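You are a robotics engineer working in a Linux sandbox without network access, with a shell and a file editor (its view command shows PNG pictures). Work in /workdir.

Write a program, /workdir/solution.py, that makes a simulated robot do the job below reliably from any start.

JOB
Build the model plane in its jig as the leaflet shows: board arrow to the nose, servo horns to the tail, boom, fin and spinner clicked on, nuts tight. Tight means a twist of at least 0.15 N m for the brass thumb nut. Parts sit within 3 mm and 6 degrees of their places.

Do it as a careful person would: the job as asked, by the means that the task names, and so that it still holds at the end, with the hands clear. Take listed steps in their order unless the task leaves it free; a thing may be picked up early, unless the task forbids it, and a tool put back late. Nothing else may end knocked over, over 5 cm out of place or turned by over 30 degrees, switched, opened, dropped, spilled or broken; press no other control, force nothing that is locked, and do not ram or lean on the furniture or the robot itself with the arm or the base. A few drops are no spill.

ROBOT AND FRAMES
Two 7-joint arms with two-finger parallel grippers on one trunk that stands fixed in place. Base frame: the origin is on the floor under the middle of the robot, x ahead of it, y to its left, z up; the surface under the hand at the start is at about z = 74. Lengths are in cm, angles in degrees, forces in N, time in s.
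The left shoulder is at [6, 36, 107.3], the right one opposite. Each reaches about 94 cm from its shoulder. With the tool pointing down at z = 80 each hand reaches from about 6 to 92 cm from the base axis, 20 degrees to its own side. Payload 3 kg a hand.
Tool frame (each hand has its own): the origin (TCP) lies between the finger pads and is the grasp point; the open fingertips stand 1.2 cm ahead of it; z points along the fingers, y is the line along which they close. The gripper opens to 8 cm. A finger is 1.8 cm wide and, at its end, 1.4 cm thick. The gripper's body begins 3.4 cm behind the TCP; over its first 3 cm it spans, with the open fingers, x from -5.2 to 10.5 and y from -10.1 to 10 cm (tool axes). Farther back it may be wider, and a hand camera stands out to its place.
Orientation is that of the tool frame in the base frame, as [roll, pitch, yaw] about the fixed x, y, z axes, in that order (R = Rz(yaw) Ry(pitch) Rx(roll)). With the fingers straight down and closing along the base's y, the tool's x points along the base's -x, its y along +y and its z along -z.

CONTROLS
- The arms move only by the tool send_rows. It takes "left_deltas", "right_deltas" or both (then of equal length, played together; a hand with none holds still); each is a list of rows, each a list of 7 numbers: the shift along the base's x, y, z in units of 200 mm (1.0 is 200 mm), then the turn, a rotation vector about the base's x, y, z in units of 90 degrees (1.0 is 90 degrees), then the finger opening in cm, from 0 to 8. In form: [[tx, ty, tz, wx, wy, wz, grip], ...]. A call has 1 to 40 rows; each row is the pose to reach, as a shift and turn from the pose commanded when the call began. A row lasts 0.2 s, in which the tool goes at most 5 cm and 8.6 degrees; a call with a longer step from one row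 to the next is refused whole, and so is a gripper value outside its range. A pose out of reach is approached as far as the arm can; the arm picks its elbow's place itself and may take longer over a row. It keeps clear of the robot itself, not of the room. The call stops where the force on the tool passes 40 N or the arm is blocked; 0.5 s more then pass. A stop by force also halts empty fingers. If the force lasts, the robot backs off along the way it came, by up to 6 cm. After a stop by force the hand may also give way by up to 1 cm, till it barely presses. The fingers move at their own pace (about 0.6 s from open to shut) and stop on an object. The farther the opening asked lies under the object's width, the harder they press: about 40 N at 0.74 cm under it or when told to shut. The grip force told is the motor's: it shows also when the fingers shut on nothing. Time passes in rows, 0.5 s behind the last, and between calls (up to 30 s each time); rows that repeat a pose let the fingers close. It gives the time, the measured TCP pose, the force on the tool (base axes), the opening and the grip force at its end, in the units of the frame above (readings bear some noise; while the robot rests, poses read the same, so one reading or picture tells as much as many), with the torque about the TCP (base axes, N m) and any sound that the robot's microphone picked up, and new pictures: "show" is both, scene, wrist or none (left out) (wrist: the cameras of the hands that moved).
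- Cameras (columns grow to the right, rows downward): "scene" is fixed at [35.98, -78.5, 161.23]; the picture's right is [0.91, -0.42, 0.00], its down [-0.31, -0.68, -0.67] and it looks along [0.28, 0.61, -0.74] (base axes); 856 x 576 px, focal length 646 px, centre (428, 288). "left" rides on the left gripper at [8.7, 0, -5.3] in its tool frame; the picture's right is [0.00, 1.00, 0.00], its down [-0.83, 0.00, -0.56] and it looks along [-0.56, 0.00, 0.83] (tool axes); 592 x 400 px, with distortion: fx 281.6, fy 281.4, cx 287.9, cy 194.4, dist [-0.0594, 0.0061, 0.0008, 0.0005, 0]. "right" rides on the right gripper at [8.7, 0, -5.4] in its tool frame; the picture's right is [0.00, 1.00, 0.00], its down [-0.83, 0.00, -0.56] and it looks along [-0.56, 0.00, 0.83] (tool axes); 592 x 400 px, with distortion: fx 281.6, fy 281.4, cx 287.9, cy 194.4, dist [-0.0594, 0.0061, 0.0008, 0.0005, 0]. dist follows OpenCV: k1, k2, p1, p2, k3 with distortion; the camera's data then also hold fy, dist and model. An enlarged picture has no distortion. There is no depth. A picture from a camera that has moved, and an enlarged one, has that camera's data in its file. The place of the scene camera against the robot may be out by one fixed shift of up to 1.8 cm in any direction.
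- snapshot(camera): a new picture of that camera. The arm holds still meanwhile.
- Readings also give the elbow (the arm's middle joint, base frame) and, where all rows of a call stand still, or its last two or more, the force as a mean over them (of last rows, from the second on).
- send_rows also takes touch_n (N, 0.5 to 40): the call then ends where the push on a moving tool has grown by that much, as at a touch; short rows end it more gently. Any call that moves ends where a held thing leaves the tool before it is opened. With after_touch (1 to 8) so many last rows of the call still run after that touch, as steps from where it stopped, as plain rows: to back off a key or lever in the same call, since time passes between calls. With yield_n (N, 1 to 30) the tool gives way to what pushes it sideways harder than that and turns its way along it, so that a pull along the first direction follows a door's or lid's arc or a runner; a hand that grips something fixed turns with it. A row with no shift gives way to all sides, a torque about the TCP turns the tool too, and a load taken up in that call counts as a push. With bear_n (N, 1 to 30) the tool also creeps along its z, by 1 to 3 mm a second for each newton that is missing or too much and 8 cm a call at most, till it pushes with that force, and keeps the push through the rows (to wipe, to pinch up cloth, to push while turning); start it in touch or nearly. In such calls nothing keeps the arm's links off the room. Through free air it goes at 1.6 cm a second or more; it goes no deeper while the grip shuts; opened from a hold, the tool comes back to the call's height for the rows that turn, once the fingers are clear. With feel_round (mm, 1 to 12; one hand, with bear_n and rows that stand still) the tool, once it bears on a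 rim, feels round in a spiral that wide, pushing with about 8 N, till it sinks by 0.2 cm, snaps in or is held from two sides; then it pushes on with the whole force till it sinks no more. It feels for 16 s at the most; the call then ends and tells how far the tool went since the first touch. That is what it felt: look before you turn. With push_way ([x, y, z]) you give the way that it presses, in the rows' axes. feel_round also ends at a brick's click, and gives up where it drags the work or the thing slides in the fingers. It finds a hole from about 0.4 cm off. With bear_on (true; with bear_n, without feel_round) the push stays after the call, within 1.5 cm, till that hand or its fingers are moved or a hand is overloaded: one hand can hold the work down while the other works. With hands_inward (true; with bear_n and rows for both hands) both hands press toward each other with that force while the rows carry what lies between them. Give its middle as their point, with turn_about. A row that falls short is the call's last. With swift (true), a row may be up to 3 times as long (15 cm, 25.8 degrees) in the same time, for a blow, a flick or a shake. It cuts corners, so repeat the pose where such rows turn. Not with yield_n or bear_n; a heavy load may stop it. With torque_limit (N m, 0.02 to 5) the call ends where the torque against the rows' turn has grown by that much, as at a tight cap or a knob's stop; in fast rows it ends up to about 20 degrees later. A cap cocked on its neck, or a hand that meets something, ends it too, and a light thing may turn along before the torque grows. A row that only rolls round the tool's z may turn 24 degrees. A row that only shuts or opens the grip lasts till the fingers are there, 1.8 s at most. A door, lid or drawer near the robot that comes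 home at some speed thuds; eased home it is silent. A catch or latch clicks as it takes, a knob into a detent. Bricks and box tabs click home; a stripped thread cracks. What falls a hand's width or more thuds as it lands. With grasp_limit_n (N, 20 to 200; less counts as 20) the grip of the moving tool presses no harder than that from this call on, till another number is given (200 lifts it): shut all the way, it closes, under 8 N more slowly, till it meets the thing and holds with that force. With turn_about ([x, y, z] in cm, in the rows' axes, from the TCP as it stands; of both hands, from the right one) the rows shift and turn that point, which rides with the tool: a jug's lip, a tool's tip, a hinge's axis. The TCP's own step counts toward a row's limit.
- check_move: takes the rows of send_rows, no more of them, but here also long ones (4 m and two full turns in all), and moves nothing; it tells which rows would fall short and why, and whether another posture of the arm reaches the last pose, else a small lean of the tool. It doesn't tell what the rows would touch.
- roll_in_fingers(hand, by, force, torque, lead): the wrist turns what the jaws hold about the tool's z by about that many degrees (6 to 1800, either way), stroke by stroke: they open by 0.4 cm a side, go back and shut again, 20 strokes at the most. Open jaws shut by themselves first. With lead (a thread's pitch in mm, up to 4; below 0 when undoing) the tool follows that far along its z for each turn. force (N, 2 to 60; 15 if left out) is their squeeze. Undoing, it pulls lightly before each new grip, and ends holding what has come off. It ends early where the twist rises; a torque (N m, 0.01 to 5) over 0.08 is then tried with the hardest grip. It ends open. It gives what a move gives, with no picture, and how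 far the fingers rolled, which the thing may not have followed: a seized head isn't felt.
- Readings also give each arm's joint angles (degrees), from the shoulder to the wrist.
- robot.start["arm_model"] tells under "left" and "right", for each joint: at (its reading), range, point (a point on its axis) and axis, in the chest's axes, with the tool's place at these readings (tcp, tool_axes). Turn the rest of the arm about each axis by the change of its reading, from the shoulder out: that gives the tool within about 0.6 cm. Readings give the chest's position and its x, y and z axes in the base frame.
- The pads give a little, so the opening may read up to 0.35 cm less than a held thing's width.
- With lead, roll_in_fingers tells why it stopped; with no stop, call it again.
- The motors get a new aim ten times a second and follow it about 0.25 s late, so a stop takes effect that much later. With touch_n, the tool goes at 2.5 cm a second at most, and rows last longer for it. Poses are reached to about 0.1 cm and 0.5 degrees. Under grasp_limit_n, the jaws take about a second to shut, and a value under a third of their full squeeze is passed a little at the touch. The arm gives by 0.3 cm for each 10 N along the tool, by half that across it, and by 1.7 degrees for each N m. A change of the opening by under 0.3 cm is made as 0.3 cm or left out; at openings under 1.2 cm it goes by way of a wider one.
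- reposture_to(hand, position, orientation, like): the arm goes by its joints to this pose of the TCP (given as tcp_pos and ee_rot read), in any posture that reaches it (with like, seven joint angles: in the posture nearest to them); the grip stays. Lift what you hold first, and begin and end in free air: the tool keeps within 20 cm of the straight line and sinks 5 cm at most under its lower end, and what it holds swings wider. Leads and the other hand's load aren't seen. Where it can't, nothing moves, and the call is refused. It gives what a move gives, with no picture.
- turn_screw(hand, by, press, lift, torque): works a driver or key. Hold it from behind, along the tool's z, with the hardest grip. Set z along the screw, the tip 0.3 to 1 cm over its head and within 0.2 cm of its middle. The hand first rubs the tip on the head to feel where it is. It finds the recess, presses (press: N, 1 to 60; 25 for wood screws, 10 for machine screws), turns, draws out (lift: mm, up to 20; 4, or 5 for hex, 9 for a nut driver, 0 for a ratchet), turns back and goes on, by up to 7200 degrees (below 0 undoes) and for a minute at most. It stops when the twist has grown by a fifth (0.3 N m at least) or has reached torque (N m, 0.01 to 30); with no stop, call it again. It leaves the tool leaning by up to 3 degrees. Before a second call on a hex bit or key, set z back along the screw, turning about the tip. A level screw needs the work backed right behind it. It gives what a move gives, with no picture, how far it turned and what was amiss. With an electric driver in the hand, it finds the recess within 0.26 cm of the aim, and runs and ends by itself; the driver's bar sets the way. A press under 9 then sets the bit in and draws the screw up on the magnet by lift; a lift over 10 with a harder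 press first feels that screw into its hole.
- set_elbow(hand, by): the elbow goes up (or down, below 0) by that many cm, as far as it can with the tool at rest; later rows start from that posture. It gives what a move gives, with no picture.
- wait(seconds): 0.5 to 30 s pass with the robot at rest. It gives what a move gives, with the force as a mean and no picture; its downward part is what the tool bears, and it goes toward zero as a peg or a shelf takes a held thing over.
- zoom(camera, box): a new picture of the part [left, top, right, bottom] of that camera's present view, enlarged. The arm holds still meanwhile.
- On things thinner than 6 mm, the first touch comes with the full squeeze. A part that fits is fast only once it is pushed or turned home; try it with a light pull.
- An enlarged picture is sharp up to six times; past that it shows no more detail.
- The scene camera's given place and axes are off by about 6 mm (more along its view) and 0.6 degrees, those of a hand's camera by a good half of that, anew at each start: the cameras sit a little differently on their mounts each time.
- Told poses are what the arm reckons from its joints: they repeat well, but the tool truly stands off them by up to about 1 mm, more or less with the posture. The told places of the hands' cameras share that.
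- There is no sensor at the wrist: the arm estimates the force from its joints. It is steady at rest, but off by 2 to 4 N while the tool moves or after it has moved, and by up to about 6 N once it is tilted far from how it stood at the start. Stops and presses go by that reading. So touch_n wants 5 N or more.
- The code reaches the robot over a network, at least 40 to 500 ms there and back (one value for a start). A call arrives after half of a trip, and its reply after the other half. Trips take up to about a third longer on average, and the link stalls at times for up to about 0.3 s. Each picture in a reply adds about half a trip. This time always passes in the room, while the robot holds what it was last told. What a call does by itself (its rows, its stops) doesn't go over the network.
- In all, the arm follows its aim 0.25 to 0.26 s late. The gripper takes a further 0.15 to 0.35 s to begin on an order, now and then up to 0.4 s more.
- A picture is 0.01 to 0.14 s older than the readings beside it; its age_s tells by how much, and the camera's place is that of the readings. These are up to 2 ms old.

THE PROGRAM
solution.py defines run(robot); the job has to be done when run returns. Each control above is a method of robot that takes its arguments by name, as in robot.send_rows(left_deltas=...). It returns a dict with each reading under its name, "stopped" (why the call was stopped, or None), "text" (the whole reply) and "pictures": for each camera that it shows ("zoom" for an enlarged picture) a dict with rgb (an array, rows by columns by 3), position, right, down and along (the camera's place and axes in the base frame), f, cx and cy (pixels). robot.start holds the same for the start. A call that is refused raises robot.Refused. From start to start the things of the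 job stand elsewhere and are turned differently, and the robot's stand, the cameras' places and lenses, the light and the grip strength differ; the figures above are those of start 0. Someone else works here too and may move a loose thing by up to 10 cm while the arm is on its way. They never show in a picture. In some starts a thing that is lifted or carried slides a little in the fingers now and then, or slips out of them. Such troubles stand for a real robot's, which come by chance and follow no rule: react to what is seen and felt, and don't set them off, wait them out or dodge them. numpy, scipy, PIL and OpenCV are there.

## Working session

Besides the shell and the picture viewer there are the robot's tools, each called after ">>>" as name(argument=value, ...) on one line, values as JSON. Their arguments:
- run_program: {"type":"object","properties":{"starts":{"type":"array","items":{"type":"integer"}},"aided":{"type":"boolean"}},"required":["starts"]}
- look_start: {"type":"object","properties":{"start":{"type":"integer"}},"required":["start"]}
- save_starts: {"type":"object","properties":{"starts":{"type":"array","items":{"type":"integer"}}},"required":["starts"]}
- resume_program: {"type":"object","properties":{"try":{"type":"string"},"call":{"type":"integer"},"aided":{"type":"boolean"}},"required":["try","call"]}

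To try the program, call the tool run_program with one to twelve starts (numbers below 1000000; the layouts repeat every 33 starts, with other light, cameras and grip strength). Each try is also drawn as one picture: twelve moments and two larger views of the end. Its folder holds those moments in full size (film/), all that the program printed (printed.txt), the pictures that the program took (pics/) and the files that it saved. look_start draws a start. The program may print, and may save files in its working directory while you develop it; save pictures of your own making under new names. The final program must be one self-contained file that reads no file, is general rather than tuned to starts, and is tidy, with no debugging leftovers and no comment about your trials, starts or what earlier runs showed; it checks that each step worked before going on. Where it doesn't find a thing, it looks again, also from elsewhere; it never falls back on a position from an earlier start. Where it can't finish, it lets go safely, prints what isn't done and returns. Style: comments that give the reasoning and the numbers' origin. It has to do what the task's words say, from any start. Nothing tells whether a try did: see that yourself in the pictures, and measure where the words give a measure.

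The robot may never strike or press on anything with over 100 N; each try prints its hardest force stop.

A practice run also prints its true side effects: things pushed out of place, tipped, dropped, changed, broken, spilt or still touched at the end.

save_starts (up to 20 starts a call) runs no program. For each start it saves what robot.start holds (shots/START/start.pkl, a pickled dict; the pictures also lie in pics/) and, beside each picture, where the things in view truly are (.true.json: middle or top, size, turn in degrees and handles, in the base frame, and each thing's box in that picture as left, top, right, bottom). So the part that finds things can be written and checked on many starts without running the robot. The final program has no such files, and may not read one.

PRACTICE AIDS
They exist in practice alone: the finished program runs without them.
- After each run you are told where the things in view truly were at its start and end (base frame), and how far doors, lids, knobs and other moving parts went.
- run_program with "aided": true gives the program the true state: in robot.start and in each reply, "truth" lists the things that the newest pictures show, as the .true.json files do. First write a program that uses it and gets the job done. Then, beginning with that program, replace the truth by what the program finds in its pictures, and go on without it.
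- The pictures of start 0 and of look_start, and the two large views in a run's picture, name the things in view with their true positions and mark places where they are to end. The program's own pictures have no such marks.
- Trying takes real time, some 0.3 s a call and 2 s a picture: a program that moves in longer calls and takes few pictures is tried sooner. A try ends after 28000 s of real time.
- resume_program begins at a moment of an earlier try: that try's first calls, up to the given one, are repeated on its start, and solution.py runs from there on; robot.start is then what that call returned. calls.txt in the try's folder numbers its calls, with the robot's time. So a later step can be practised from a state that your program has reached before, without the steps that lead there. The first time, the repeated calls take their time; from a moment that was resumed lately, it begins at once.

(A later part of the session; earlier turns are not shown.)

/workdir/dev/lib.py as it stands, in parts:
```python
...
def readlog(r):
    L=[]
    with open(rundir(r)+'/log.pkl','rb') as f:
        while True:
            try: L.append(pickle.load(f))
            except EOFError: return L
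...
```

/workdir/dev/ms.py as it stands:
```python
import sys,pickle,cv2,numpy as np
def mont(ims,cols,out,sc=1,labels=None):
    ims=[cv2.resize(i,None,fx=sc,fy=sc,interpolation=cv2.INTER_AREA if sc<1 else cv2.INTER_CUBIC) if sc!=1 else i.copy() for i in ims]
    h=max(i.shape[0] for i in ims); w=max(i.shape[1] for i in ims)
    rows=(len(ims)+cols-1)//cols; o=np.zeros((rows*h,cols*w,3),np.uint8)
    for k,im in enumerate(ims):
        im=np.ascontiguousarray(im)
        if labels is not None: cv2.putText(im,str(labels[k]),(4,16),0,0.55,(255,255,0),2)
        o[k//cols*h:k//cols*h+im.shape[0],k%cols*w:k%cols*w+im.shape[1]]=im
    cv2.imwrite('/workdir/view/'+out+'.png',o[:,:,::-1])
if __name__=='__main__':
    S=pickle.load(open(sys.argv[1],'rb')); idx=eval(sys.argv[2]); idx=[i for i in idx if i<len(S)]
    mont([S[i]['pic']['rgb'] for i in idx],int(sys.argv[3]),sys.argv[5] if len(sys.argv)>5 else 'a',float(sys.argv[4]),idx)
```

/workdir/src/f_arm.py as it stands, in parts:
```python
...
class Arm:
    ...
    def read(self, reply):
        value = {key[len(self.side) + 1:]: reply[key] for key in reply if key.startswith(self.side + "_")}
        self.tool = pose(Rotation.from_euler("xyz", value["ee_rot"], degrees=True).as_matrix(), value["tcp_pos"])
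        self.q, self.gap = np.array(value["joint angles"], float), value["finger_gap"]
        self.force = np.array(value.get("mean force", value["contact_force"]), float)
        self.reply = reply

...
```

```bash
cd /workdir; cat src/e_chain.py src/f_arm.py; cat dev/rec.py dev/s3.py
```

```text
# ----------------------------------------------------------------------------------------------
# The arm's joints and the gripper's shape.
# ----------------------------------------------------------------------------------------------

DOWN = turn(Y, 180)

# The gripper in its tool frame, from the given figures and from pictures of it.  A finger is drawn from its pad outward.
FINGER = Shape([box(-0.9, 0.9, 0, 1.47, -0.6, 1.2, "black"),
                slab([(0.85, -0.5), (1.55, -0.5), (2.6, -2.1), (1.75, -2.1)], -1.0, 1.0, "white", SIDEWAYS),
                box(-1.05, 1.05, 1.2, 2.6, -3.4, -2.1, "white")], step=0.3, slack=0.08)
PALM = Shape([slab([(s * x, z) for s in SIDES for x, z in ((1.8, -3.4), (2.1, -4.2), (2.7, -9))], -10.3, 10.3, "white", turn(X, 90)),
              box(-5.2, -2, -1.7, 1.7, -8, -4.6, "black"),
              slab([(7.2, -6.3), (9.5, -5), (10.75, -6.85), (8.55, -8.25)], -1.4, 1.4, "black", turn(X, 90)),
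              slab([(2.5, -8.9), (8.3, -6.7), (8.5, -7.7), (2.5, -10)], -1.4, 1.4, "black", turn(X, 90)),
              lathe(0, 0, [(-11, 3.4), (-9, 3.4)], "white", 10), lathe(0, 0, [(-17, 4.6), (-11, 4.6)], "white", 10),
              box(-3.2, 3.2, 0, 9.3, -14.7, -11.3, "white")], step=1.0, slack=0.08)


def fingers(T, opening):
    """The two fingers as (shape, pose) pairs; nothing else of the gripper shows in its camera."""
    return [(FINGER, T @ turn(Z, angle) @ shift(0, opening / 2, 0)) for angle in (0, 180)]


def swing(axis, p, q):
    """The angle about the axis that takes p to q."""
    return np.arctan2(np.cross(p, q) @ axis, np.sum(p * q, -1) - (p @ axis) * (q @ axis))


def two_swings(outer, inner, p, q):
    """Angles about two square axes that take p to q, inner one first: both answers, on a new first axis."""
    with np.errstate(invalid="ignore"):
        rest = np.sqrt(np.sum(p * p, -1) - (p @ inner) ** 2 - (q @ outer) ** 2)
    between = (p @ inner)[..., None] * inner + (q @ outer)[..., None] * outer \
        + np.stack([rest, -rest])[..., None] * np.cross(outer, inner)
    return swing(outer, between, q), swing(inner, p, between)


class Chain:
    """The seven joints of one arm.  The first three meet in the shoulder, the fifth and sixth in the wrist."""

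    def __init__(self, start, side):
        model = start["arm_model"][side]
        chest = pose(np.array(start["chest axes"], float).T, start["chest position"])
        self.at, self.range = np.array(model["at"], float), np.array(model["range"], float)
        self.points, self.axes = apply(chest, model["point"]), unit(np.array(model["axis"]) @ chest[:3, :3].T)
        self.tool = chest @ pose(Rotation.from_matrix(np.array(model["tool_axes"]).T).as_matrix(), model["tcp"])
        self.shoulder, self.inward = self.points[0], -1 if side == "left" else 1

    def links(self, q):
        """How each link has moved from where the model shows it."""
        T, out = np.eye(4), []
        for point, axis, angle in zip(self.points, self.axes, np.radians(q - self.at)):
            R = rotation(axis * angle)
            T = T @ pose(R, point - R @ point)
            out.append(T)
        return out

    def forward(self, q):
        return self.links(q)[-1] @ self.tool

    def balls(self, q):
        """Centres and radii of balls that enclose elbow, forearm and wrist.  The forearm meets joint 6 from the arm's
        inner side, where it stands out by 13 cm; the housing of joint 7 ends 29 cm behind the TCP."""
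        links = self.links(q)
        elbow, wrist = (apply(links[k], self.points[k]) for k in (3, 4))
        aside = self.inward * links[4][:3, :3] @ self.axes[5]
        fore = wrist + 0.3 * (elbow - wrist)
        housing = apply(links[6] @ self.tool, [(0, 0, -11), (0, 0, -19), (0, 0, -26)])
        return (np.array([elbow, (elbow + wrist) / 2, fore, fore + 7 * aside, wrist, wrist + 9 * aside, *housing]),
                np.array([11, 9, 6, 6.5, 7, 6.5, 6, 6.5, 6.5]))

    def slack(self, T):
        """How much farther from the shoulder the wrist could be, with the tool at T."""
        shoulder, elbow, wrist = self.points[[0, 3, 4]]
        (x, y, z), (u, v, w) = apply(inv(T), shoulder), apply(inv(self.tool), wrist)
        return np.linalg.norm(elbow - shoulder) + np.linalg.norm(wrist - elbow) - np.hypot(np.hypot(x, y) - np.hypot(u, v), z - w)

    def solutions(self, T, last):
        """The postures that reach T with these angles of joint 7, in closed form (Paden and Kahan)."""
        a, S, P4, W, P7 = self.axes, *self.points[[0, 3, 4, 6]]
        moved = T @ inv(self.tool)
        R = moved[:3, :3] @ spin(a[6], -np.radians(last - self.at[6]))
        to_shoulder = S - apply(moved, P7) - R @ (W - P7)
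        u, v = W - P4, S - P4
        bend = swing(a[3], u, v)
        with np.errstate(invalid="ignore"):
            d4 = bend - np.sign(bend) * np.arccos((u @ u + v @ v - np.sum(to_shoulder ** 2, 1))
                                                  / (2 * np.linalg.norm(u) * np.linalg.norm(v)))
        d5, d6 = two_swings(a[4], a[5], np.einsum("nij,ni->nj", R, to_shoulder), spin(a[3], -d4) @ v - u)
        upper = R @ np.swapaxes(spin(a[3], d4) @ spin(a[4], d5) @ spin(a[5], d6), -1, -2)
        d1, d2 = two_swings(a[0], a[1], a[2], upper @ a[2])
        d3 = swing(a[2], a[1], np.swapaxes(spin(a[0], d1) @ spin(a[1], d2), -1, -2) @ upper @ a[1])
        q = np.stack(np.broadcast_arrays(*np.degrees(np.broadcast_arrays(d1, d2, d3, d4, d5, d6)),
                                         last - self.at[6]), -1).reshape(-1, 7) + self.at
        middle = self.range.mean(1)
        q = (q - middle + 180) % 360 - 180 + middle
        return q[np.isfinite(q).all(1)]

    def strain(self, q, reserve):
        """How awkward postures are: elbow swung aside, joints near their ends, arm stretched (straight at 27).
        Those with less than `reserve` degrees left in a joint are ruled out."""
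        # The elbow's bend follows from the distance alone, so it may come closer to its end than the others.
        margin = np.minimum(q - self.range[:, 0], self.range[:, 1] - q + (0, 0, 0, 4, 0, 0, 0))
        aside = np.sin(np.radians(q[:, 1])) * np.sin(np.radians(q[:, 2]))
        cost = (aside / 0.45) ** 2 + (q[:, 2] / 90) ** 2 + (q[:, 4] / 110) ** 4 \
            + np.sum((np.maximum(28 - margin, 0) / 16) ** 2, 1) + (np.maximum(70 - q[:, 3], 0) / 22) ** 2
        return np.where((margin.min(1) > reserve) & (q[:, 3] > 26 + 2 * reserve), cost, np.inf)

    def posture(self, T, near=None, reserve=7):
        """The least awkward posture for T (of those like `near`) and its strain, or (None, inf)."""
        # Where the arm lies in one plane, its elbow swings far for a tiny turn of joint 7: look closely there.
        flat = -np.degrees(swing(self.axes[6], self.points[4] - self.points[6],
                                 apply(self.tool @ inv(T), self.shoulder) - self.points[6])) + self.at[6]
        close = np.r_[0, np.outer(SIDES, 0.02 * 1.35 ** np.arange(19)).ravel()]
        best, last = (None, np.inf), np.r_[np.arange(*self.range[6], 4.0), flat + close, flat + 180 + close]
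        for _ in range(3):
            q = self.solutions(T, last)
            cost = self.strain(q, reserve)
            rank = cost if near is None else cost + np.sum(((q - near) / 25) ** 2, 1)
            if not np.isfinite(cost).any():
                break
            best = q[rank.argmin()], cost[rank.argmin()]
            if abs(best[0][2]) < 5 and near is None:
                break
            last = best[0][6] + close
        return best


# ----------------------------------------------------------------------------------------------
# Keeping clear of things, and moving an arm.
# ----------------------------------------------------------------------------------------------

class Trouble(Exception):
    """A step went wrong and may be tried again; the message says what was seen or felt."""


class Refusal(Trouble):
    """The robot refused a call, and nothing moved."""


class Failure(Exception):
    """The job can't go on."""


class Obstacles:
    """Things to keep clear of, as (shape, pose) pairs, in a room whose table and walls go with the plane's frame."""

    # The wall behind the tail stands 65 cm or more from the tray's middle, the one behind the leaflet 45 cm.
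    WALLS = np.array([(1, 0, 0, 64.5), (0, -1, 0, 44)], float)

    def __init__(self, plane, things, far=2.5):
        self.plane, self.things, self.far = plane, things, far
        self.points = np.vstack([apply(T, shape.cloud) for shape, T in things]).astype(np.float32)
        self.walls = self.WALLS @ inv(plane)

    def beside(self, shape, T):
        """These obstacles and one more."""
        return Obstacles(self.plane, [*self.things, (shape, T)], self.far)

    def around(self, point, radius):
        """Leaves out, for speed, what lies farther from that point."""
        self.points = self.points[np.linalg.norm(self.points - point, axis=1) < radius]
        return self

    @cached_property
    def tree(self):
        return cKDTree(self.points)

    def walled(self, points, radii=0):
        """The gap of these balls to the walls and the table."""
        walls = (points @ self.walls[:, :3].T + self.walls[:, 3]).min(1)
        return (np.minimum(walls, points[:, 2] - self.plane[2, 3]) - radii).min()

    def _local(self, T, low, high):
        local = (self.points - T[:3, 3].astype(np.float32)) @ T[:3, :3].astype(np.float32)
        for k in range(3):
            local = local[(local[:, k] > low[k] - self.far) & (local[:, k] < high[k] + self.far)]
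        return local

    def gap(self, shape, T):
        """The gap between a shape and the things, up to `far`."""
        local = self._local(T, shape.middle - shape.size / 2, shape.middle + shape.size / 2)
        return -shape.depth(local).max(initial=-self.far)

    def hand_gaps(self, T, opening):
        """The gaps of the fingers to things, and of the gripper's body to things, table and walls."""
        local = self._local(T, (-5.2, -10.3, -17), (10.75, 10.3, 1.2))
        near = local[(np.abs(local[:, 0]) < 1 + self.far) & (local[:, 2] > -3.4 - self.far)]
        near[:, 1] = np.abs(near[:, 1]) - opening / 2
        tips = -FINGER.depth(near[near[:, 1] < 2.6 + self.far]).max(initial=-self.far)
        body = -PALM.depth(local[local[:, 2] < -3.4 + self.far]).max(initial=-self.far)
        return tips, min(body, self.walled(apply(T, PALM.points)))

    def arm_gap(self, arm, q):
        """The gap of an arm in this posture to the room and the things; to the other, parked arm 4 cm more are kept."""
        (centres, radii), other = arm.chain.balls(q), arm.neighbour
        apart = np.linalg.norm(centres[:, None] - other[0], axis=2) - radii[:, None] - other[1] - 4
        things = self.tree.query(centres[2:], distance_upper_bound=12)[0] - radii[2:]
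        return min(apart.min(), things.min(), self.walled(centres, radii + 1))


class Arm:
    """One arm with its gripper and camera.  `aim` and `opening` are what was last commanded, `tool` and `gap` what
    was last read.  While the jaws are shut on something, `grasp` is the gap that they should keep."""

    def __init__(self, robot, side):
        self.robot, self.side = robot, side
        self.chain, self.camera = Chain(robot.start, side), Camera()
        self.read(robot.start)
        self.aim, self.opening, self.grasp, self.clicked = self.tool, 8.0, None, False
        lens = robot.start["pictures"][side]
        self.lens = Picture(lens, self.camera)
        self.mount = inv(self.tool) @ self.lens.told
        # It waits high up by its own shoulder, where the other arm never needs to go.
        self.parking = (shift(33, 35, 112) if side == "left" else shift(30, -50, 112)) @ DOWN
        self.parked, self.neighbour = self.chain.posture(self.parking)[0], None

    @property
    def is_parked(self):
        return np.linalg.norm((self.aim - self.parking)[:3, 3]) < 1

    @property
    def holds(self):
        return self.grasp is not None and self.gap > self.opening + 0.09

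    def parked_balls(self):
        """Balls round the parked arm with its gripper, shoulder and foot: the other arm's `neighbour`."""
        (centres, radii), shoulder = self.chain.balls(self.parked), self.chain.shoulder
        more = apply(self.parking, (2, 0, -6)), (shoulder + centres[0]) / 2, shoulder, shoulder - 14 * Z, shoulder - 28 * Z
        return np.vstack([centres, *more]), np.r_[radii, 11, 10, 11, 10, 12]

    def read(self, reply):
        value = {key[len(self.side) + 1:]: reply[key] for key in reply if key.startswith(self.side + "_")}
        self.tool = pose(Rotation.from_euler("xyz", value["ee_rot"], degrees=True).as_matrix(), value["tcp_pos"])
        self.q, self.gap = np.array(value["joint angles"], float), value["finger_gap"]
        self.force = np.array(value.get("mean force", value["contact_force"]), float)
        self.reply = reply

    def call(self, control, **arguments):
        try:
            reply = getattr(self.robot, control)(**arguments)
        except self.robot.Refused as refusal:
            raise Refusal(f"the {self.side} arm refused {control}: {refusal}")
        if self.side + "_tcp_pos" in reply:
            self.read(reply)
        self.clicked |= any(sound in str(reply.get("heard")) for sound in ("snap", "click"))
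        return reply

    def watch_grasp(self):
        """The robot tells when a part leaves the jaws, but not when they catch it again by a thinner section."""
        if self.grasp is not None and ("left the tool" in (self.reply["stopped"] or "") or abs(self.gap - self.grasp) > 0.25):
            # The jaws take a second to shut on whatever is still between them.
            self.call("wait", seconds=1)
            self.grasp = self.gap
            raise Trouble("it has slid in the fingers" if self.holds else "it has slipped out of the fingers")

    def rows(self, poses, opening=None, **options):
        """Goes through the poses; returns why it was stopped, if it was."""
        if opening is not None:
            self.opening, self.grasp = float(np.clip(opening, 0, 8)), None
        deltas = [[*((T - self.aim)[:3, 3] / 20), *(rotvec(T @ inv(self.aim)) / (np.pi / 2)), self.opening] for T in poses]
        reply = self.call("send_rows", **{self.side + "_deltas": np.array(deltas).tolist()}, **options)
        self.aim = self.tool if reply["stopped"] else poses[-1]
        self.watch_grasp()
        return reply["stopped"]

    def line(self, T, step=3.0, start=None):
        """Poses from the aim to T, at most `step` cm and twice as many degrees apart."""
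        start = self.aim if start is None else start
        count = int(np.clip(np.ceil(max(np.linalg.norm((T - start)[:3, 3]), angle_between(T, start) / 2) / step), 1, 30))
        return [blend(start, T, (k + 1) / count) for k in range(count)]

    def go(self, T, step=1.5, **options):
        """Goes straight to T, where nothing should be in the way."""
        if np.abs(T - self.aim).max() > 1e-4 and self.rows(self.line(T, step), **options):
            raise Trouble(self.reply["stopped"])

    def feel(self, T, newtons=6.0, step=0.2):
        """Goes slowly toward T till it touches something; returns how far it still is from there."""
        start, way = self.aim, (T - self.aim)[:3, 3]
        if self.rows(self.line(T, step), touch_n=newtons):
            self.aim = blend(start, T, (self.tool - start)[:3, 3] @ way / (way @ way + 1e-9))
        return (T - self.tool)[:3, 3]

    def bear(self, way, newtons, **options):
        """Pushes that way with this force, going along as far as things give."""
        if not self.rows([self.aim] * 3, bear_n=newtons, push_way=way.tolist(), **options):
            # Arm and trunk give by some 0.45 mm a newton, so the pose commanded is left that much deeper.
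            self.aim = shift(*0.045 * newtons * way) @ self.tool

    def back_off(self, cm):
        """Draws the hand back along its fingers.  Whatever it pressed on, it then rests at the pose commanded."""
        stopped = self.rows(self.line(self.tool @ shift(0, 0, -cm), 0.6, self.tool))
        self.aim = self.tool
        if stopped:
            raise Trouble(stopped)

    def jaws(self, opening):
        if abs(opening - self.opening) > 0.01:
            self.rows([self.aim], opening)

    def shut(self, newtons, opening=0.0):
        self.rows([self.aim] * 2, opening, grasp_limit_n=newtons)
        self.grasp = self.gap

    def swing_to(self, q, T, depth=0):
        """Goes by its joints to the posture q of the pose T, in two halves where the robot refuses the whole."""
        try:
            reply = self.call("reposture_to", hand=self.side, position=T[:3, 3].tolist(), like=q.tolist(),
                              orientation=Rotation.from_matrix(T[:3, :3]).as_euler("xyz", degrees=True).tolist())
        except Refusal:
            if depth > 1:
                raise
            half = (self.q + q) / 2
            self.swing_to(half, self.chain.forward(half), depth + 1)
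            return self.swing_to(q, T, depth + 1)
        self.aim = self.tool if reply["stopped"] else T
        self.watch_grasp()
        if reply["stopped"]:
            raise Trouble(reply["stopped"])

    def camera_pose(self, T):
        return T @ self.mount @ self.camera.error

    def picture(self, middle=None, radius=0.0):
        """A picture: the whole view, or enlarged round a ball.  Past six times, it would show no more detail."""
        if middle is None:
            data = self.call("snapshot", camera=self.side)["pictures"][self.side]
        else:
            size, local = np.array([self.lens.width, self.lens.height]), apply(inv(self.camera_pose(self.tool)), middle)
            span = size * np.clip(2 * radius * self.lens.f / max(local[2], 3) / size[1], 1 / 6, 1)
            corner = np.clip(self.lens.pixels(local) - span / 2, 0, size - span)
            box = np.r_[np.floor(corner), np.minimum(np.ceil(corner + span), size)].astype(int).tolist()
            data = self.call("zoom", camera=self.side, box=box)["pictures"]["zoom"]
        return Picture(data, self.camera, fingers(self.tool, self.gap))


import pickle as _pk, time as _tm, traceback as _tb
np.set_printoptions(precision=2, suppress=True, linewidth=200)
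def _pack(o):
    o = dict(o)
    if o.get("pictures"):
        o["pictures"] = {k: {**v, "rgb": cv2.imencode(".png", np.ascontiguousarray(v["rgb"]))[1].tobytes()} for k, v in o["pictures"].items()}
    return o
class Recorder:
    """dev only: keeps every call and reply"""
    def __init__(self, robot):
        self._r, self.start, self.Refused = robot, robot.start, robot.Refused
        self._f = open("log.pkl", "wb"); self.n = 0
        self.note("start", _pack(robot.start))
    def note(self, *a):
        _pk.dump(a, self._f); self._f.flush()
    def __getattr__(self, name):
        def call(**kw):
            if self.n > 1500 + self.__dict__.get("n0", 0): raise RuntimeError("too many calls")
            try: o = getattr(self._r, name)(**kw)
            except self.Refused as e:
                self.note("refused", name, kw, str(e)); print("REFUSED", name, str(e)[:200]); raise
            self.n += 1; self.t = o.get("t") or self.__dict__.get("t")
            self.note("call", name, kw, _pack(o))
            return o
        return call
def guarded(f):
    def run(robot):
        robot = Recorder(robot); t0 = _tm.time()
        try: f(robot)
        except Exception:
            _tb.print_exc(limit=-3)
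        print(robot.n, "calls, sim %.0f s, real %.0f s" % (getattr(robot, "t", 0) or 0, _tm.time() - t0))
    return run

import warnings; warnings.filterwarnings('ignore',message='Gimbal')
def show(T): return np.r_[T[:3,3],Rotation.from_matrix(T[:3,:3]).as_euler('xyz',degrees=True)]
def describe(m):
    t=lambda T:'%+.0f'%(np.degrees(np.arccos(np.clip(-T[2,2],-1,1)))*(1 if T[2,0]>=0 else -1))
    if isinstance(m,Push): return f"{m.arm.side[0]} c{m.cost:.1f} {m.side.astype(int)} {m.numbers.round(1)}"
    return f"{m.arm.side[0]} c{m.cost:.1f} w{m.grip.width:.1f}+{m.opening-m.grip.width:.1f}/{m.release-m.grip.width:.1f} {t(m.source@m.hold)}>{t(m.goal@m.hold)} h{m.hold[:3,3]}"+(' short' if m.put.short else '')+(f" by {(m.goal-m.source)[:2,3]}" if isinstance(m,Drag) else '')
def state_of(b):
    return dict(plane=b.plane, leaflet=b.leaflet, cams=[(a.camera.error, a.camera.cast) for a in b.arms], parts=[p.T for p in b.parts],
                mounted=[p.mounted for p in b.parts], arms=[(a.aim, a.opening, 0) for a in b.arms], pushes=[p.pushes for p in b.parts], seen=[p.last_seen for p in b.parts], n=b.robot.n)
def harness(b):
    f = open("log.txt", "w"); states = []
    def log(*w): f.write("%d " % b.robot.n + " ".join(map(str, w)) + "\n"); f.flush()
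    def checkpoint():
        states.append(state_of(b)); _pk.dump(states, open("states.pkl", "wb"))
        if len(states) == 1: _pk.dump(states[0], open("state.pkl", "wb"))
    b.log, b.checkpoint = log, checkpoint
def restore(b, S):
    b.plane, b.leaflet = S["plane"], S["leaflet"]
    for a, (e, c), (aim, op, ck) in zip(b.arms, S["cams"], S["arms"]): a.camera.error, a.camera.cast, a.aim, a.opening = e, c, aim, op
    for p, T, m in zip(b.parts, S["parts"], S["mounted"]): p.T, p.mounted = T, m
    for p, k, s in zip(b.parts, S.get("pushes", []), S.get("seen", [])): p.pushes, p.last_seen = k, s
def said(arm): return " / ".join(arm.reply["text"].split("chest axes")[1].split("\n")[1:])[:420]
def resumed(robot, blob):
    import base64, zlib
    start, S = _pk.loads(zlib.decompress(base64.b64decode(blob)))
    robot._f.seek(0); robot._f.truncate(); robot.note("start", start)
    for _ in range(S["n"]): robot.note("call", "old", {}, {})
    robot.n = S["n"]
    robot.start = {**start, "pictures": {k: {**v, "rgb": cv2.imdecode(np.frombuffer(v["rgb"], np.uint8), 1)} for k, v in start["pictures"].items()}}
    b = Job(robot); harness(b); restore(b, S); o = robot.wait(seconds=0.5)
    for a in b.arms: a.read(o)
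    b.checkpoint(); return b

@guarded
def run(robot):
    job = Job(robot); harness(job)
    try:
        job.take_stock(); job.checkpoint()
        job.build()
    except (Trouble, Failure) as reason:
        print(f"The job can't be finished: {reason}.")
    finally:
        job.finish()
```

```bash
cd /workdir; cat sims.out; for r in runs/043_*; do echo == $r; cat $r/printed.txt | cut -c1-200; grep -h "propeller turned" $r/log.txt; done
```

```text
== runs/043_start138
thumb nut: it has slipped out of the fingers
REFUSED reposture_to it found no way there; nothing moved
REFUSED reposture_to it found no way there; nothing moved
red-tipped wing: it isn't where it was
green-tipped wing: it isn't where it was
The plane is built.
788 calls, sim 1702 s, real 2285 s
787   propeller turned by -0.9 0.76/290 right [-0. -1.  0.]
== runs/043_start141
spacer: the hand touched something 1.5 cm early
spacer: the hand touched something 0.5 cm early
spacer: the hand touched something 2.3 cm early
spacer: stopped in row 3 (left hand): the arm was blocked (forearm on something outside); the commanded pose is now the measured one
spacer: the hand touched something 2.7 cm early
spacer: stopped in row 3 (left hand): the arm was blocked; the commanded pose is now the measured one
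spacer: the hand touched something 1.6 cm early
spacer: the hand touched something 1.8 cm early
spacer: the hand touched something 0.4 cm early
spacer: the hand touched something 0.8 cm early
spacer: the hand touched something 1.6 cm early
spacer: the hand touched something 3.6 cm early
spacer: the hand touched something 3.3 cm early
The job can't be finished: the spacer gave trouble time after time.
Not mounted: spacer, spacer, spacer, spacer, board, boom, tailplane, fin, red-tipped wing, green-tipped wing, bridge, thumb nut, thumb nut, motor, propeller, spinner.
326 calls, sim 988 s, real 1558 s
== runs/043_start142
REFUSED reposture_to it found no way there; nothing moved
The plane is built.
702 calls, sim 1709 s, real 2064 s
701   propeller turned by -0.3 0.72/271 right [ 0.   -1.   -0.01]
== runs/043_start143
bridge: it has moved a little
bridge: it has moved a little
bridge: it has moved a little
tailplane: it has slipped out of the fingers
bridge: it isn't where it was
thumb nut: it has slipped out of the fingers
thumb nut: it has moved a little
thumb nut: it has moved a little
thumb nut: it has moved a little
thumb nut: it has moved a little
The plane is built.
750 calls, sim 1578 s, real 1864 s
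749   propeller turned by -2.5 0.75/296 right [-0. -1. -0.]
== runs/043_start144
The plane is built.
654 calls, sim 1484 s, real 1720 s
644   propeller turned by 8.3 0.80/357 left [0. 1. 0.]
653   propeller turned by 0.8 0.81/319 left [0. 1. 0.]
== runs/043_start145
thumb nut: it has slipped out of the fingers
thumb nut: it has slipped out of the fingers
REFUSED reposture_to it found no way there; nothing moved
The plane is built.
721 calls, sim 1545 s, real 1842 s
720   propeller turned by -1.5 0.73/290 right [ 0. -1. -0.]
== runs/043_start146
spacer: it isn't where it was
REFUSED reposture_to it found no way there; nothing moved
The plane is built.
717 calls, sim 1463 s, real 1923 s
716   propeller turned by -1.2 0.77/258 right [-0. -1. -0.]
== runs/043_start147
REFUSED reposture_to it found no way there; nothing moved
The plane is built.
646 calls, sim 1476 s, real 1741 s
636   propeller turned by 8.2 0.76/315 right [ 0. -1. -0.]
645   propeller turned by -1.7 0.78/293 right [ 0. -1. -0.]
== runs/043_start149
motor: it has moved a little
REFUSED reposture_to it found no way there; nothing moved
The plane is built.
680 calls, sim 1338 s, real 1841 s
679   propeller turned by -0.7 0.76/264 right [ 0. -1. -0.]
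== runs/043_start150
receiver: it isn't where it was
receiver: it isn't where it was
The job can't be finished: the receiver gave trouble time after time.
Not mounted: receiver, battery, spacer, spacer, spacer, spacer, board, boom, tailplane, fin, red-tipped wing, green-tipped wing, bridge, thumb nut, thumb nut, motor, propeller, spinner.
313 calls, sim 552 s, real 647 s
== runs/043_start152
spinner: it has moved a little
boom: stopped in row 4 (left hand): the arm was blocked; the commanded pose is now the measured one
boom: it isn't where it was
REFUSED reposture_to it found no way there; nothing moved
REFUSED reposture_to it found no way there; nothing moved
spinner: it has moved a little
The plane is built.
723 calls, sim 1500 s, real 2053 s
722   propeller turned by 0.9 0.74/264 right [ 0. -1. -0.]
== runs/043_start165
The plane is built.
648 calls, sim 1271 s, real 1583 s
647   propeller turned by 2.7 0.67/325 right [ 0. -1. -0.]
```

```bash
cd /workdir; grep -n -B6 -A3 "moved a little" runs/043_start143/log.txt | cut -c1-200 | head -120
```

```text
114-239   in left 0.06 of 1.10 [-2.7 -1.6  1.2]  False
115-243   base 0.76/921 [0.09 0.03 0.02] [ 0.01 -0.02 -0.08] [0.02 0.07 0.07]
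116-243   seat 0.79/1216 [ 0.02  0.01 -0.02] [-0.08  0.32  0.2 ]
117-243 bridge drag l c8.5 w6.6+0.6/0.6 -30>-30 h[0.7  5.4  1.61] by [-8.5  14.72]
118-249   sight 0.85/712 [-0.09 -0.04 -0.07] [-0.05 -0.11 -0.29]
119-253   sight 0.79/615 [ 0.26 -0.26 -0.07] [-0.02 -0.4  -1.25]
120:253   TROUBLE it has moved a little
121-254 bridge drag l c9.0 w6.6+0.6/0.6 -30>-30 h[0.72 5.38 1.65] by [-8.5  14.72]
122-257   sight 0.84/700 [-0.31  0.24 -0.07] [-0.04  0.06  0.61]
123-261   sight 0.80/611 [ 0.31 -0.26 -0.14] [-0.01 -0.28 -0.96]
124:261   TROUBLE it has moved a little
125-262 bridge drag l c9.5 w6.6+0.6/0.6 +31>+31 h[-0.72  4.02  1.66] by [-9.19  9.19]
126-265   sight 0.96/497 [-0.35  0.29 -0.03] [-0.04  0.01  1.19]
127:265   TROUBLE it has moved a little
128-265 bridge drag l c9.0 w6.6+0.6/0.6 +31>+31 h[-0.72  4.01  1.65] by [-9.19  9.19]
129-268   sight 0.96/508 [-0.01 -0.   -0.05] [-0.05  0.    0.01]
130-272   sight 0.81/821 [-0.    0.01 -0.06] [-0.03 -0.1   0.02]
--
246-577   sight 0.68/513 [ 0.   -0.02 -0.05] [ 0.06  0.   -0.41]
247-578   shut gap 2.16 of 2.40 34.7
248-583   hold 0.74 0.73/403 [-0.01 -0.22  0.08] [ 0.93 -0.47 -0.61] [-0.05 -0.21  0.11] [ 1.51 -0.48 -0.47]
249-585   down 0.061565249002694694
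250-587 thumb nut move l c1.1 w2.4+1.2/0.7 -30>+46 h[0.61 0.   1.4 ]
251-592   sight 0.55/466 [ 0.12 -0.43  0.02] [0.02 0.01 0.53]
252:592   TROUBLE it has moved a little
253-592 thumb nut move l c1.1 w2.4+1.2/0.7 -30>+46 h[0.61 0.   1.4 ]
254-594   sight 0.57/466 [-0.01  0.02  0.05] [ 0.02  0.01 -0.08]
255-597   sight 0.75/384 [-0.14  0.27 -0.11] [0.   0.   0.23]
256:597   TROUBLE it has moved a little
257-598 thumb nut move r c1.3 w2.4+1.2/0.7 -30>+46 h[0.61 0.   1.4 ]
258-602   sight 0.61/464 [ 0.18 -0.26  0.02] [ 0.    0.01 -0.28]
259-605   sight 0.84/380 [-0.21  0.32 -0.11] [0.   0.   0.21]
260:605   TROUBLE it has moved a little
261-606 thumb nut move r c1.3 w2.4+1.2/0.7 -30>+46 h[0.61 0.   1.4 ]
262-608   sight 0.59/464 [ 0.21 -0.33  0.02] [ 0.01  0.01 -0.16]
263-611   sight 0.84/380 [-0.19  0.32 -0.1 ] [0.  0.  0.1]
264:611   TROUBLE it has moved a little
265-612 thumb nut move l c4.2 w2.4+0.6/0.7 +50>-26 h[-1.13  0.    1.28]
266-617   sight 0.64/464 [-0.04 -0.06 -0.01] [-0.01 -0.    0.05]
267-620   sight 0.78/342 [-0.02  0.03 -0.02] [-0.   0.  -0.1]
```

```bash
cd /workdir; cat dev/c1.py; cat dev/lib.py | head -80; grep -n "stopped\|40 N" runs/043_start138/calls.txt | head -40
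```

```text
"calls of a run between two numbers"
exec(open('/workdir/dev/lib.py').read())
L=[e for e in readlog(sys.argv[1]) if e[0]=='call']
for n in range(int(sys.argv[2]),int(sys.argv[3])+1):
    _,name,kw,o=L[n-1]
    s=kw.get('camera') or kw.get('hand') or ('left' if 'left_deltas' in kw else 'right')
    if 'left_tcp_pos' not in o: print(n,name,s); continue
    d=kw.get(s+'_deltas'); extra={k:(np.round(v,2).tolist()) for k,v in kw.items() if k not in (s+'_deltas','hand','like','position','orientation')}
    print(n,name,s[0],'t%.1f'%o['t'],(f"{len(d)}r {np.array(d[-1][:3])*20} g{d[-1][6]:.1f}" if d else ''),extra,'->',np.array(o[s+'_tcp_pos']),np.array(o[s+'_ee_rot']),'F',np.array(o[s+'_contact_force']),'gap',o[s+'_finger_gap'],(o['stopped'] or '')[:70],o.get('heard') or '')
import os; os.environ["OPENBLAS_NUM_THREADS"]="1"
import warnings; warnings.filterwarnings('ignore',message='Gimbal')
import sys,pickle,json,glob,time
sys.path.insert(0,'/workdir/dev')
for _f in sorted(glob.glob('/workdir/src/*.py')): exec(compile(open(_f).read(),_f,'exec'))
from ms import mont
np.set_printoptions(precision=2,suppress=True,linewidth=190)
def show(T): return np.r_[T[:3,3],Rotation.from_matrix(T[:3,:3]).as_euler('xyz',degrees=True)]
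def tp(o,s): return pose(Rotation.from_euler('xyz',o[s+'_ee_rot'],degrees=True).as_matrix(),o[s+'_tcp_pos'])
def overlay(p,items,sc=1,others=(),sig=1.3):
    im=cv2.resize(p.rgb,None,fx=sc,fy=sc,interpolation=cv2.INTER_CUBIC)
    for sh,T in items:
        t=Trace(p,sh,T,3*sig,[(a,b) for a,b in list(items)+list(others) if a is not sh or b is not T],most=1500)
        if not len(t.at): continue
        su=t.support(inv(p.T)@T,sig)
        for uv,s in zip(t.uv,su):
            u,v=((uv+.5)*sc-.5).round().astype(int); im[v,u]=(0,255,0) if s>.4 else (255,0,0); im[v,min(u+1,im.shape[1]-1)]=im[v,u]
    return im
def unpack(o):
    o=dict(o)
    if o.get('pictures'): o['pictures']={k:{**v,'rgb':cv2.imdecode(np.frombuffer(v['rgb'],np.uint8),1)} for k,v in o['pictures'].items()}
    return o
def rundir(r):
    return r if os.path.isdir(r) else sorted(glob.glob(f'/workdir/runs/{r}'))[-1]
def readlog(r):
    L=[]
    with open(rundir(r)+'/log.pkl','rb') as f:
        while True:
            try: L.append(pickle.load(f))
            except EOFError: return L
class Fake:
    class Refused(Exception): pass
    def __init__(s,st): s.start=st
def survey_of(r,count=14):
    L=readlog(r); st=unpack(L[0][1]); b=Bench(Fake(st)); first=[Picture(st['pictures'][a.side],a.camera,fingers(a.tool,8)) for a in b.arms]; P=[]
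    for e in L[1:]:
        if e[0]!='call': continue
        o=unpack(e[3])
        if 'left_tcp_pos' in o:
            for a in b.arms: a.read(o); a.aim=a.tool
        elif e[1]=='snapshot':
            a=b.arms[e[2]['camera']=='right']; P.append(Picture(o['pictures'][a.side],a.camera,fingers(a.tool,a.gap)))
            if len(P)==2 and P[0].camera is not P[1].camera: first,P=P,[]
            if len(P)==count: break
    return b,first,P
def bench_of(r):
    d=rundir(r)
    with open(d+'/log.pkl','rb') as f: st=unpack(pickle.load(f)[1])
    S=pickle.load(open(d+'/state.pkl','rb')); b=(Job if 'Job' in globals() else Planner)(Fake(st))
    b.plane,b.leaflet=S['plane'],S['leaflet']
    for a,(e,c) in zip(b.arms,S['cams']):
        a.camera.error,a.camera.cast=e,c; a.aim=a.tool=a.parking; a.q=a.chain.posture(a.parking)[0]
    for p,T in zip(b.parts,S['parts']): p.T=None if T is None else p.kind.grounded(T,b.plane[2,3])
    return b
class Log:
    """a run's calls; at(n) puts the bench's arms as they were after call n and gives that call's picture"""
    def __init__(s,r):
        s.d=rundir(r); L=readlog(r); s.calls=[e for e in L if e[0]=='call']; s.states=pickle.load(open(s.d+'/states.pkl','rb'))
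        s.b=Job(Fake(unpack(L[0][1]))); s.b.log=lambda *a:None
    def state(s,n):
        S=[S for S in s.states if S['n']<=n][-1]; b=s.b; b.plane,b.leaflet=S['plane'],S['leaflet']
        for a,(e,c) in zip(b.arms,S['cams']): a.camera.error,a.camera.cast=e,c
        for p,T,m in zip(b.parts,S['parts'],S['mounted']): p.T,p.mounted=T,m
        return b
    def at(s,n):
        o=next(e[3] for e in s.calls[n-1::-1] if 'left_tcp_pos' in e[3])
        for a in s.b.arms: a.read(o); a.aim=a.tool
        e=s.calls[n-1]; s.arm=s.b.arms[(e[2].get('camera') or e[2].get('hand') or ('left' if 'left_deltas' in e[2] else 'right'))=='right']
        if e[3].get('pictures'): return Picture(list(unpack(e[3])['pictures'].values())[0],s.arm.camera,fingers(s.arm.tool,s.arm.gap))
```

```bash
cd /workdir; cat dev/v1.py; python dev/v1.py 043_start143 592 597 602 605 249 253 2>&1 | tail; head -5 runs/043_start138/calls.txt; python dev/c1.py 043_start138 1 788 | grep -i "force\|blocked" | cut -c1-260; cat sims.out
```

```text
"pictures of a run at given call numbers"
exec(open('/workdir/dev/lib.py').read())
L=Log(sys.argv[1]); ims=[]
for n in map(int,sys.argv[2:]):
    b=L.state(n); p=L.at(n)
    if p is None: print(n,L.calls[n-1][1]); continue
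    ims.append(overlay(p,[t for t in b.things() if t[0] not in (NEXT_BENCH,)]))
mont(ims,3,'a',1)
1 3.2 s reposture_to
2 4.8 s reposture_to
3 5.0 s snapshot
4 7.3 s reposture_to
5 7.4 s snapshot
287 send_rows r t486.6 8r [ 0.44  0.27 -2.95] g8.0 {'touch_n': 8} -> [74.55 -4.33 76.01] [-178.2   -9.8   20.7] F [-0.2 -1.2  0.5] gap 8.0 stopped in row 8 (right hand): the force on the tool passed its limit  
475 send_rows l t938.1 14r [-0.   0.  -2.8] g0.0 {'touch_n': 6.0} -> [62.13 30.38 84.57] [-179.8    0.4  -90.2] F [1.3 1.7 0.8] gap 1.57 stopped in row 14 (left hand): the force on the tool changed by as muc 
657 send_rows l t1203.1 8r [-0.   -0.   -1.45] g0.0 {'touch_n': 6.0} -> [56.46 -2.52 87.23] [ 179.9    0.3 -150.1] F [ 1.1  0.9 -0.2] gap 2.3 stopped in row 7 (left hand): the force on the tool changed by as much 
658 roll_in_fingers l t1268.0  {'by': 1800, 'force': 15, 'torque': 0.25, 'lead': 1.0} -> [56.44 -2.46 86.92] [-179.2   -0.1  -80.8] F [ 1.   1.4 -2.1] gap 3.68  
659 roll_in_fingers l t1328.5  {'by': 1800, 'force': 15, 'torque': 0.25, 'lead': 1.0} -> [56.47 -2.51 86.78] [-179.2   -0.3  -81.5] F [ 1.9  0.6 -1.2] gap 3.59  
660 roll_in_fingers l t1353.0  {'by': 1800, 'force': 15, 'torque': 0.25, 'lead': 1.0} -> [56.46 -2.49 86.75] [-179.6   -1.1  -23.2] F [ 1.3  1.8 -1.5] gap 3.48 the twist at the wrist rose to the torque asked for 
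680 send_rows r t1381.6 8r [-0.   -0.   -1.45] g0.0 {'touch_n': 6.0} -> [67.42 -2.58 87.24] [ 180.     0.  -150.3] F [ 0.   0.4 -0.1] gap 2.31 stopped in row 8 (right hand): the force on the tool changed by as muc 
681 roll_in_fingers r t1444.7  {'by': 1800, 'force': 15, 'torque': 0.25, 'lead': 1.0} -> [67.5  -2.5  87.05] [-179.7   -0.1   89. ] F [-1.3 -1.5  0.2] gap 3.68  
682 roll_in_fingers r t1505.2  {'by': 1800, 'force': 15, 'torque': 0.25, 'lead': 1.0} -> [67.5  -2.57 86.75] [-179.9    0.    88.9] F [-2.6 -0.3 -0.6] gap 3.48  
683 roll_in_fingers r t1548.5  {'by': 1800, 'force': 15, 'torque': 0.25, 'lead': 1.0} -> [67.53 -2.49 86.77] [ 180.    -0.2 -152.8] F [-1.  -1.3 -0.9] gap 3.47 the twist at the wrist rose to the torque asked for 
```

View /workdir/view/a.png

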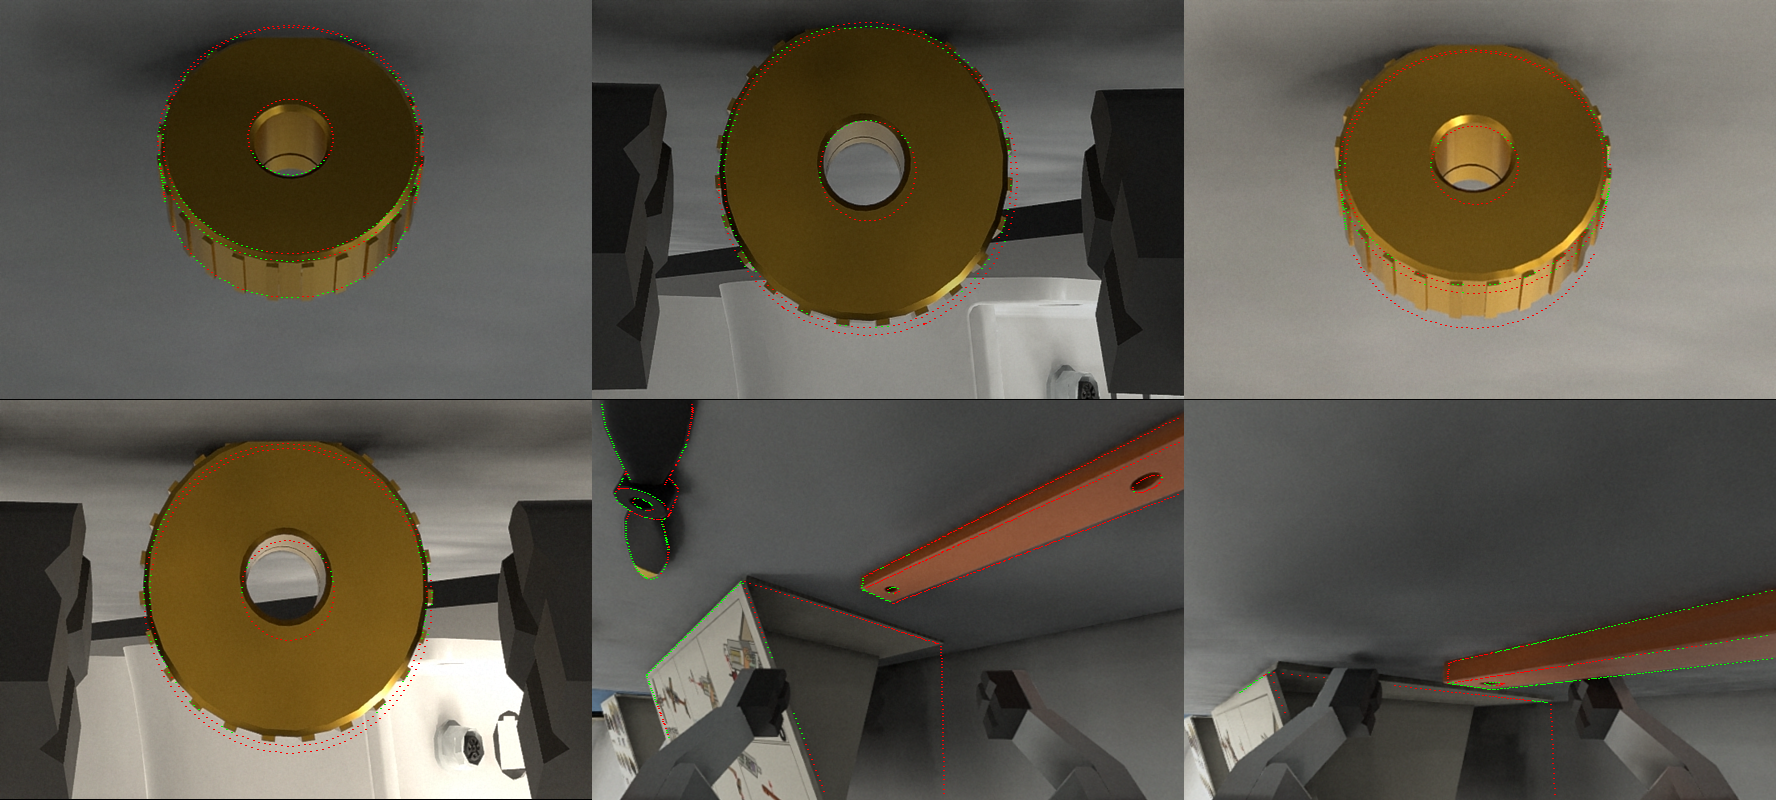

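```bash
cd /workdir; python dev/c1.py 043_start138 278 296 | cut -c1-260; awk '$1>=270 && $1<=300' runs/043_start138/log.txt | cut -c1-200; python - <<'E'
exec(open('/workdir/dev/lib.py').read())
L=[e for e in readlog('043_start138') if e[0]=='call']
print(L[286][3]['text'][:1500])
E
```

```text
278 send_rows l t439.6 4r [ 0.   0.  -0.8] g0.0 {'touch_n': 6.0} -> [30.82 -8.61 75.63] [ 179.9    0.  -170.1] F [-0.2  1.2  0.5] gap 2.5  
279 send_rows l t441.1 1r [0. 0. 0.] g3.3 {} -> [30.82 -8.6  75.63] [ 179.9    0.  -170.1] F [-0.1  1.2  0.7] gap 3.29  
280 send_rows l t442.9 6r [ 0.03 -0.    3.28] g3.3 {} -> [30.8  -8.58 78.92] [ 179.9    0.  -170.1] F [ 1.1  0.9 -1.6] gap 3.29  
281 reposture_to l t475.9  {} -> [ 32.95  35.   111.99] [-179.7    0.2  179.8] F [ 1.5  0.4 -1.2] gap 3.29  
282 reposture_to r t480.4  {} -> [73.64 -4.86 84.56] [-178.3   -9.9   20.8] F [ 0.3  0.1 -1.1] gap 5.23  
283 send_rows r t481.4 2r [ 0.   0.  -2.1] g5.2 {} -> [73.62 -4.91 82.44] [-178.2   -9.9   20.7] F [ 1.  -0.8 -0.9] gap 5.23  
284 send_rows r t482.6 1r [0. 0. 0.] g8.0 {} -> [73.62 -4.91 82.43] [-178.2   -9.9   20.7] F [ 1.  -0.7 -0.9] gap 8.0  
285 zoom right
286 send_rows r t484.1 3r [ 0.52  0.32 -3.45] g8.0 {} -> [74.09 -4.56 79.04] [-178.2   -9.9   20.7] F [-1.4 -0.2  0.3] gap 8.0  
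287 send_rows r t486.6 8r [ 0.44  0.27 -2.95] g8.0 {'touch_n': 8} -> [74.55 -4.33 76.01] [-178.2   -9.8   20.7] F [-0.2 -1.2  0.5] gap 8.0 stopped in row 8 (right hand): the force on the tool passed its limit  
288 send_rows r t488.3 5r [ 1.04 -2.69 -0.  ] g8.0 {'touch_n': 8} -> [75.53 -6.96 76.05] [-178.2   -9.9   20.7] F [-0.5  1.6 -0.5] gap 8.0  
289 send_rows r t489.1 1r [-0.14  0.37  0.  ] g8.0 {} -> [75.46 -6.65 76.08] [-178.2   -9.9   20.7] F [-0.6  0.3 -0.4] gap 8.0  
290 send_rows r t490.9 6r [-0.48 -0.29  3.27] g8.0 {} -> [74.96 -6.95 79.25] [-178.2   -9.9   20.7] F [ 0.4 -0.6 -1. ] gap 8.0  
291 send_rows r t492.8 4r [0.  0.  5.7] g8.0 {} -> [74.92 -6.93 84.93] [-178.2   -9.9   20.7] F [-0.9 -0.2  0.2] gap 8.0  
292 reposture_to r t497.1  {} -> [ 30.   -49.99 112.02] [ 179.9    0.1 -179.8] F [2.9 0.1 0.5] gap 8.0  
293 reposture_to r t501.1  {} -> [71.46 -6.34 94.85] [-179.8  -12.4 -155.7] F [-0.5 -0.6 -1.1] gap 8.0  
294 snapshot right
295 reposture_to r t504.0  {} -> [75.77 -8.27 94.87] [179.8 -12.5 -75.8] F [-0.9 -0.2 -1. ] gap 8.0  
296 snapshot right
270   shut gap 2.50 of 2.60 30.0
276   hold 0.94 0.94/526 [ 0.04 -0.11  0.06] [-0.28 -0.17  0.04] [ 0.04 -0.11  0.07] [-0.32 -0.17  0.04]
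278   down 0.04364753406478216
280   pushes [(np.float64(4.3), np.float64(0.2)), (np.float64(4.2), np.float64(0.15)), (np.float64(4.0), np.float64(0.14)), (np.float64(3.9), np.float64(0.18)), (np.float64(3.9), np.float64(0.17))]
280   pushes [(np.float64(5.7), np.float64(0.17)), (np.float64(5.5), np.float64(0.17)), (np.float64(5.4), np.float64(0.19)), (np.float64(5.3), np.float64(0.18)), (np.float64(5.2), np.float64(0.16))]
280   pushes [(np.float64(4.2), np.float64(0.17)), (np.float64(4.2), np.float64(0.2)), (np.float64(3.9), np.float64(0.15)), (np.float64(3.8), np.float64(0.16)), (np.float64(3.8), np.float64(0.18))]
280 thumb nut push r c0.7 [0 1 0] [-158.9    9.8   -1.8   -4.     0.5   -0.     2.9]
285   sight 0.77/465 [0.01 0.01 0.01] [ 0.   -0.05 -0.83]
288   pushed [ 0.06 -0.06 -0.04]
296 thumb nut          merit 0.54 0.95/0.72 0.95/0.60 0.93/0.41 0.93/0.37 0.92/0.46 [ 74.65  -4.23  73.94  -0.02  -0.02 110.23]
296 thumb nut move r c2.8 w2.4+0.6/0.7 -20>-20 h[-0.37  0.    1.65]
300   sight 0.83/431 [ 0.05 -0.07  0.02] [-0.04 -0.05 -1.66]
t: 486.6
left_tcp_pos: [32.99, 34.98, 111.99]
left_ee_rot: [-179.8, 0.1, 179.8]
left_contact_force: [1.3, 1.1, -1.9]
left_ft_torque: [-0.32, 0.05, -0.1]
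left_finger_gap: 3.29
left_grasp_force: 0.1
left_joint angles: [2.2, -54.9, -0.1, 156.4, 0.1, 78.4, 2.0]
left_elbow: [-15.1, 36.8, 132.2]
right_tcp_pos: [74.55, -4.33, 76.01]
right_ee_rot: [-178.2, -9.8, 20.7]
right_contact_force: [-0.2, -1.2, 0.5]
right_ft_torque: [0.13, -0.03, -0.19]
right_finger_gap: 8.0
right_grasp_force: 0.2
right_joint angles: [22.5, 57.5, 2.7, 79.6, -1.8, 33.1, -175.7]
right_elbow: [34.6, -23.79, 117.4]
right joints allow a turn about the tool's z of: [320.0, -50.0]
chest position: [0.0, 0.01, 107.3]
chest axes: [[1.0, 0.0, -0.0001], [0.0, 1.0, 0.0], [0.0001, 0.0, 1.0]]
stops so far: 1, the hardest at 40 N
stopped in row 8 (right hand): the force on the tool passed its limit at 40 N (the readings are from after the stop); the commanded pose is now the measured one
```

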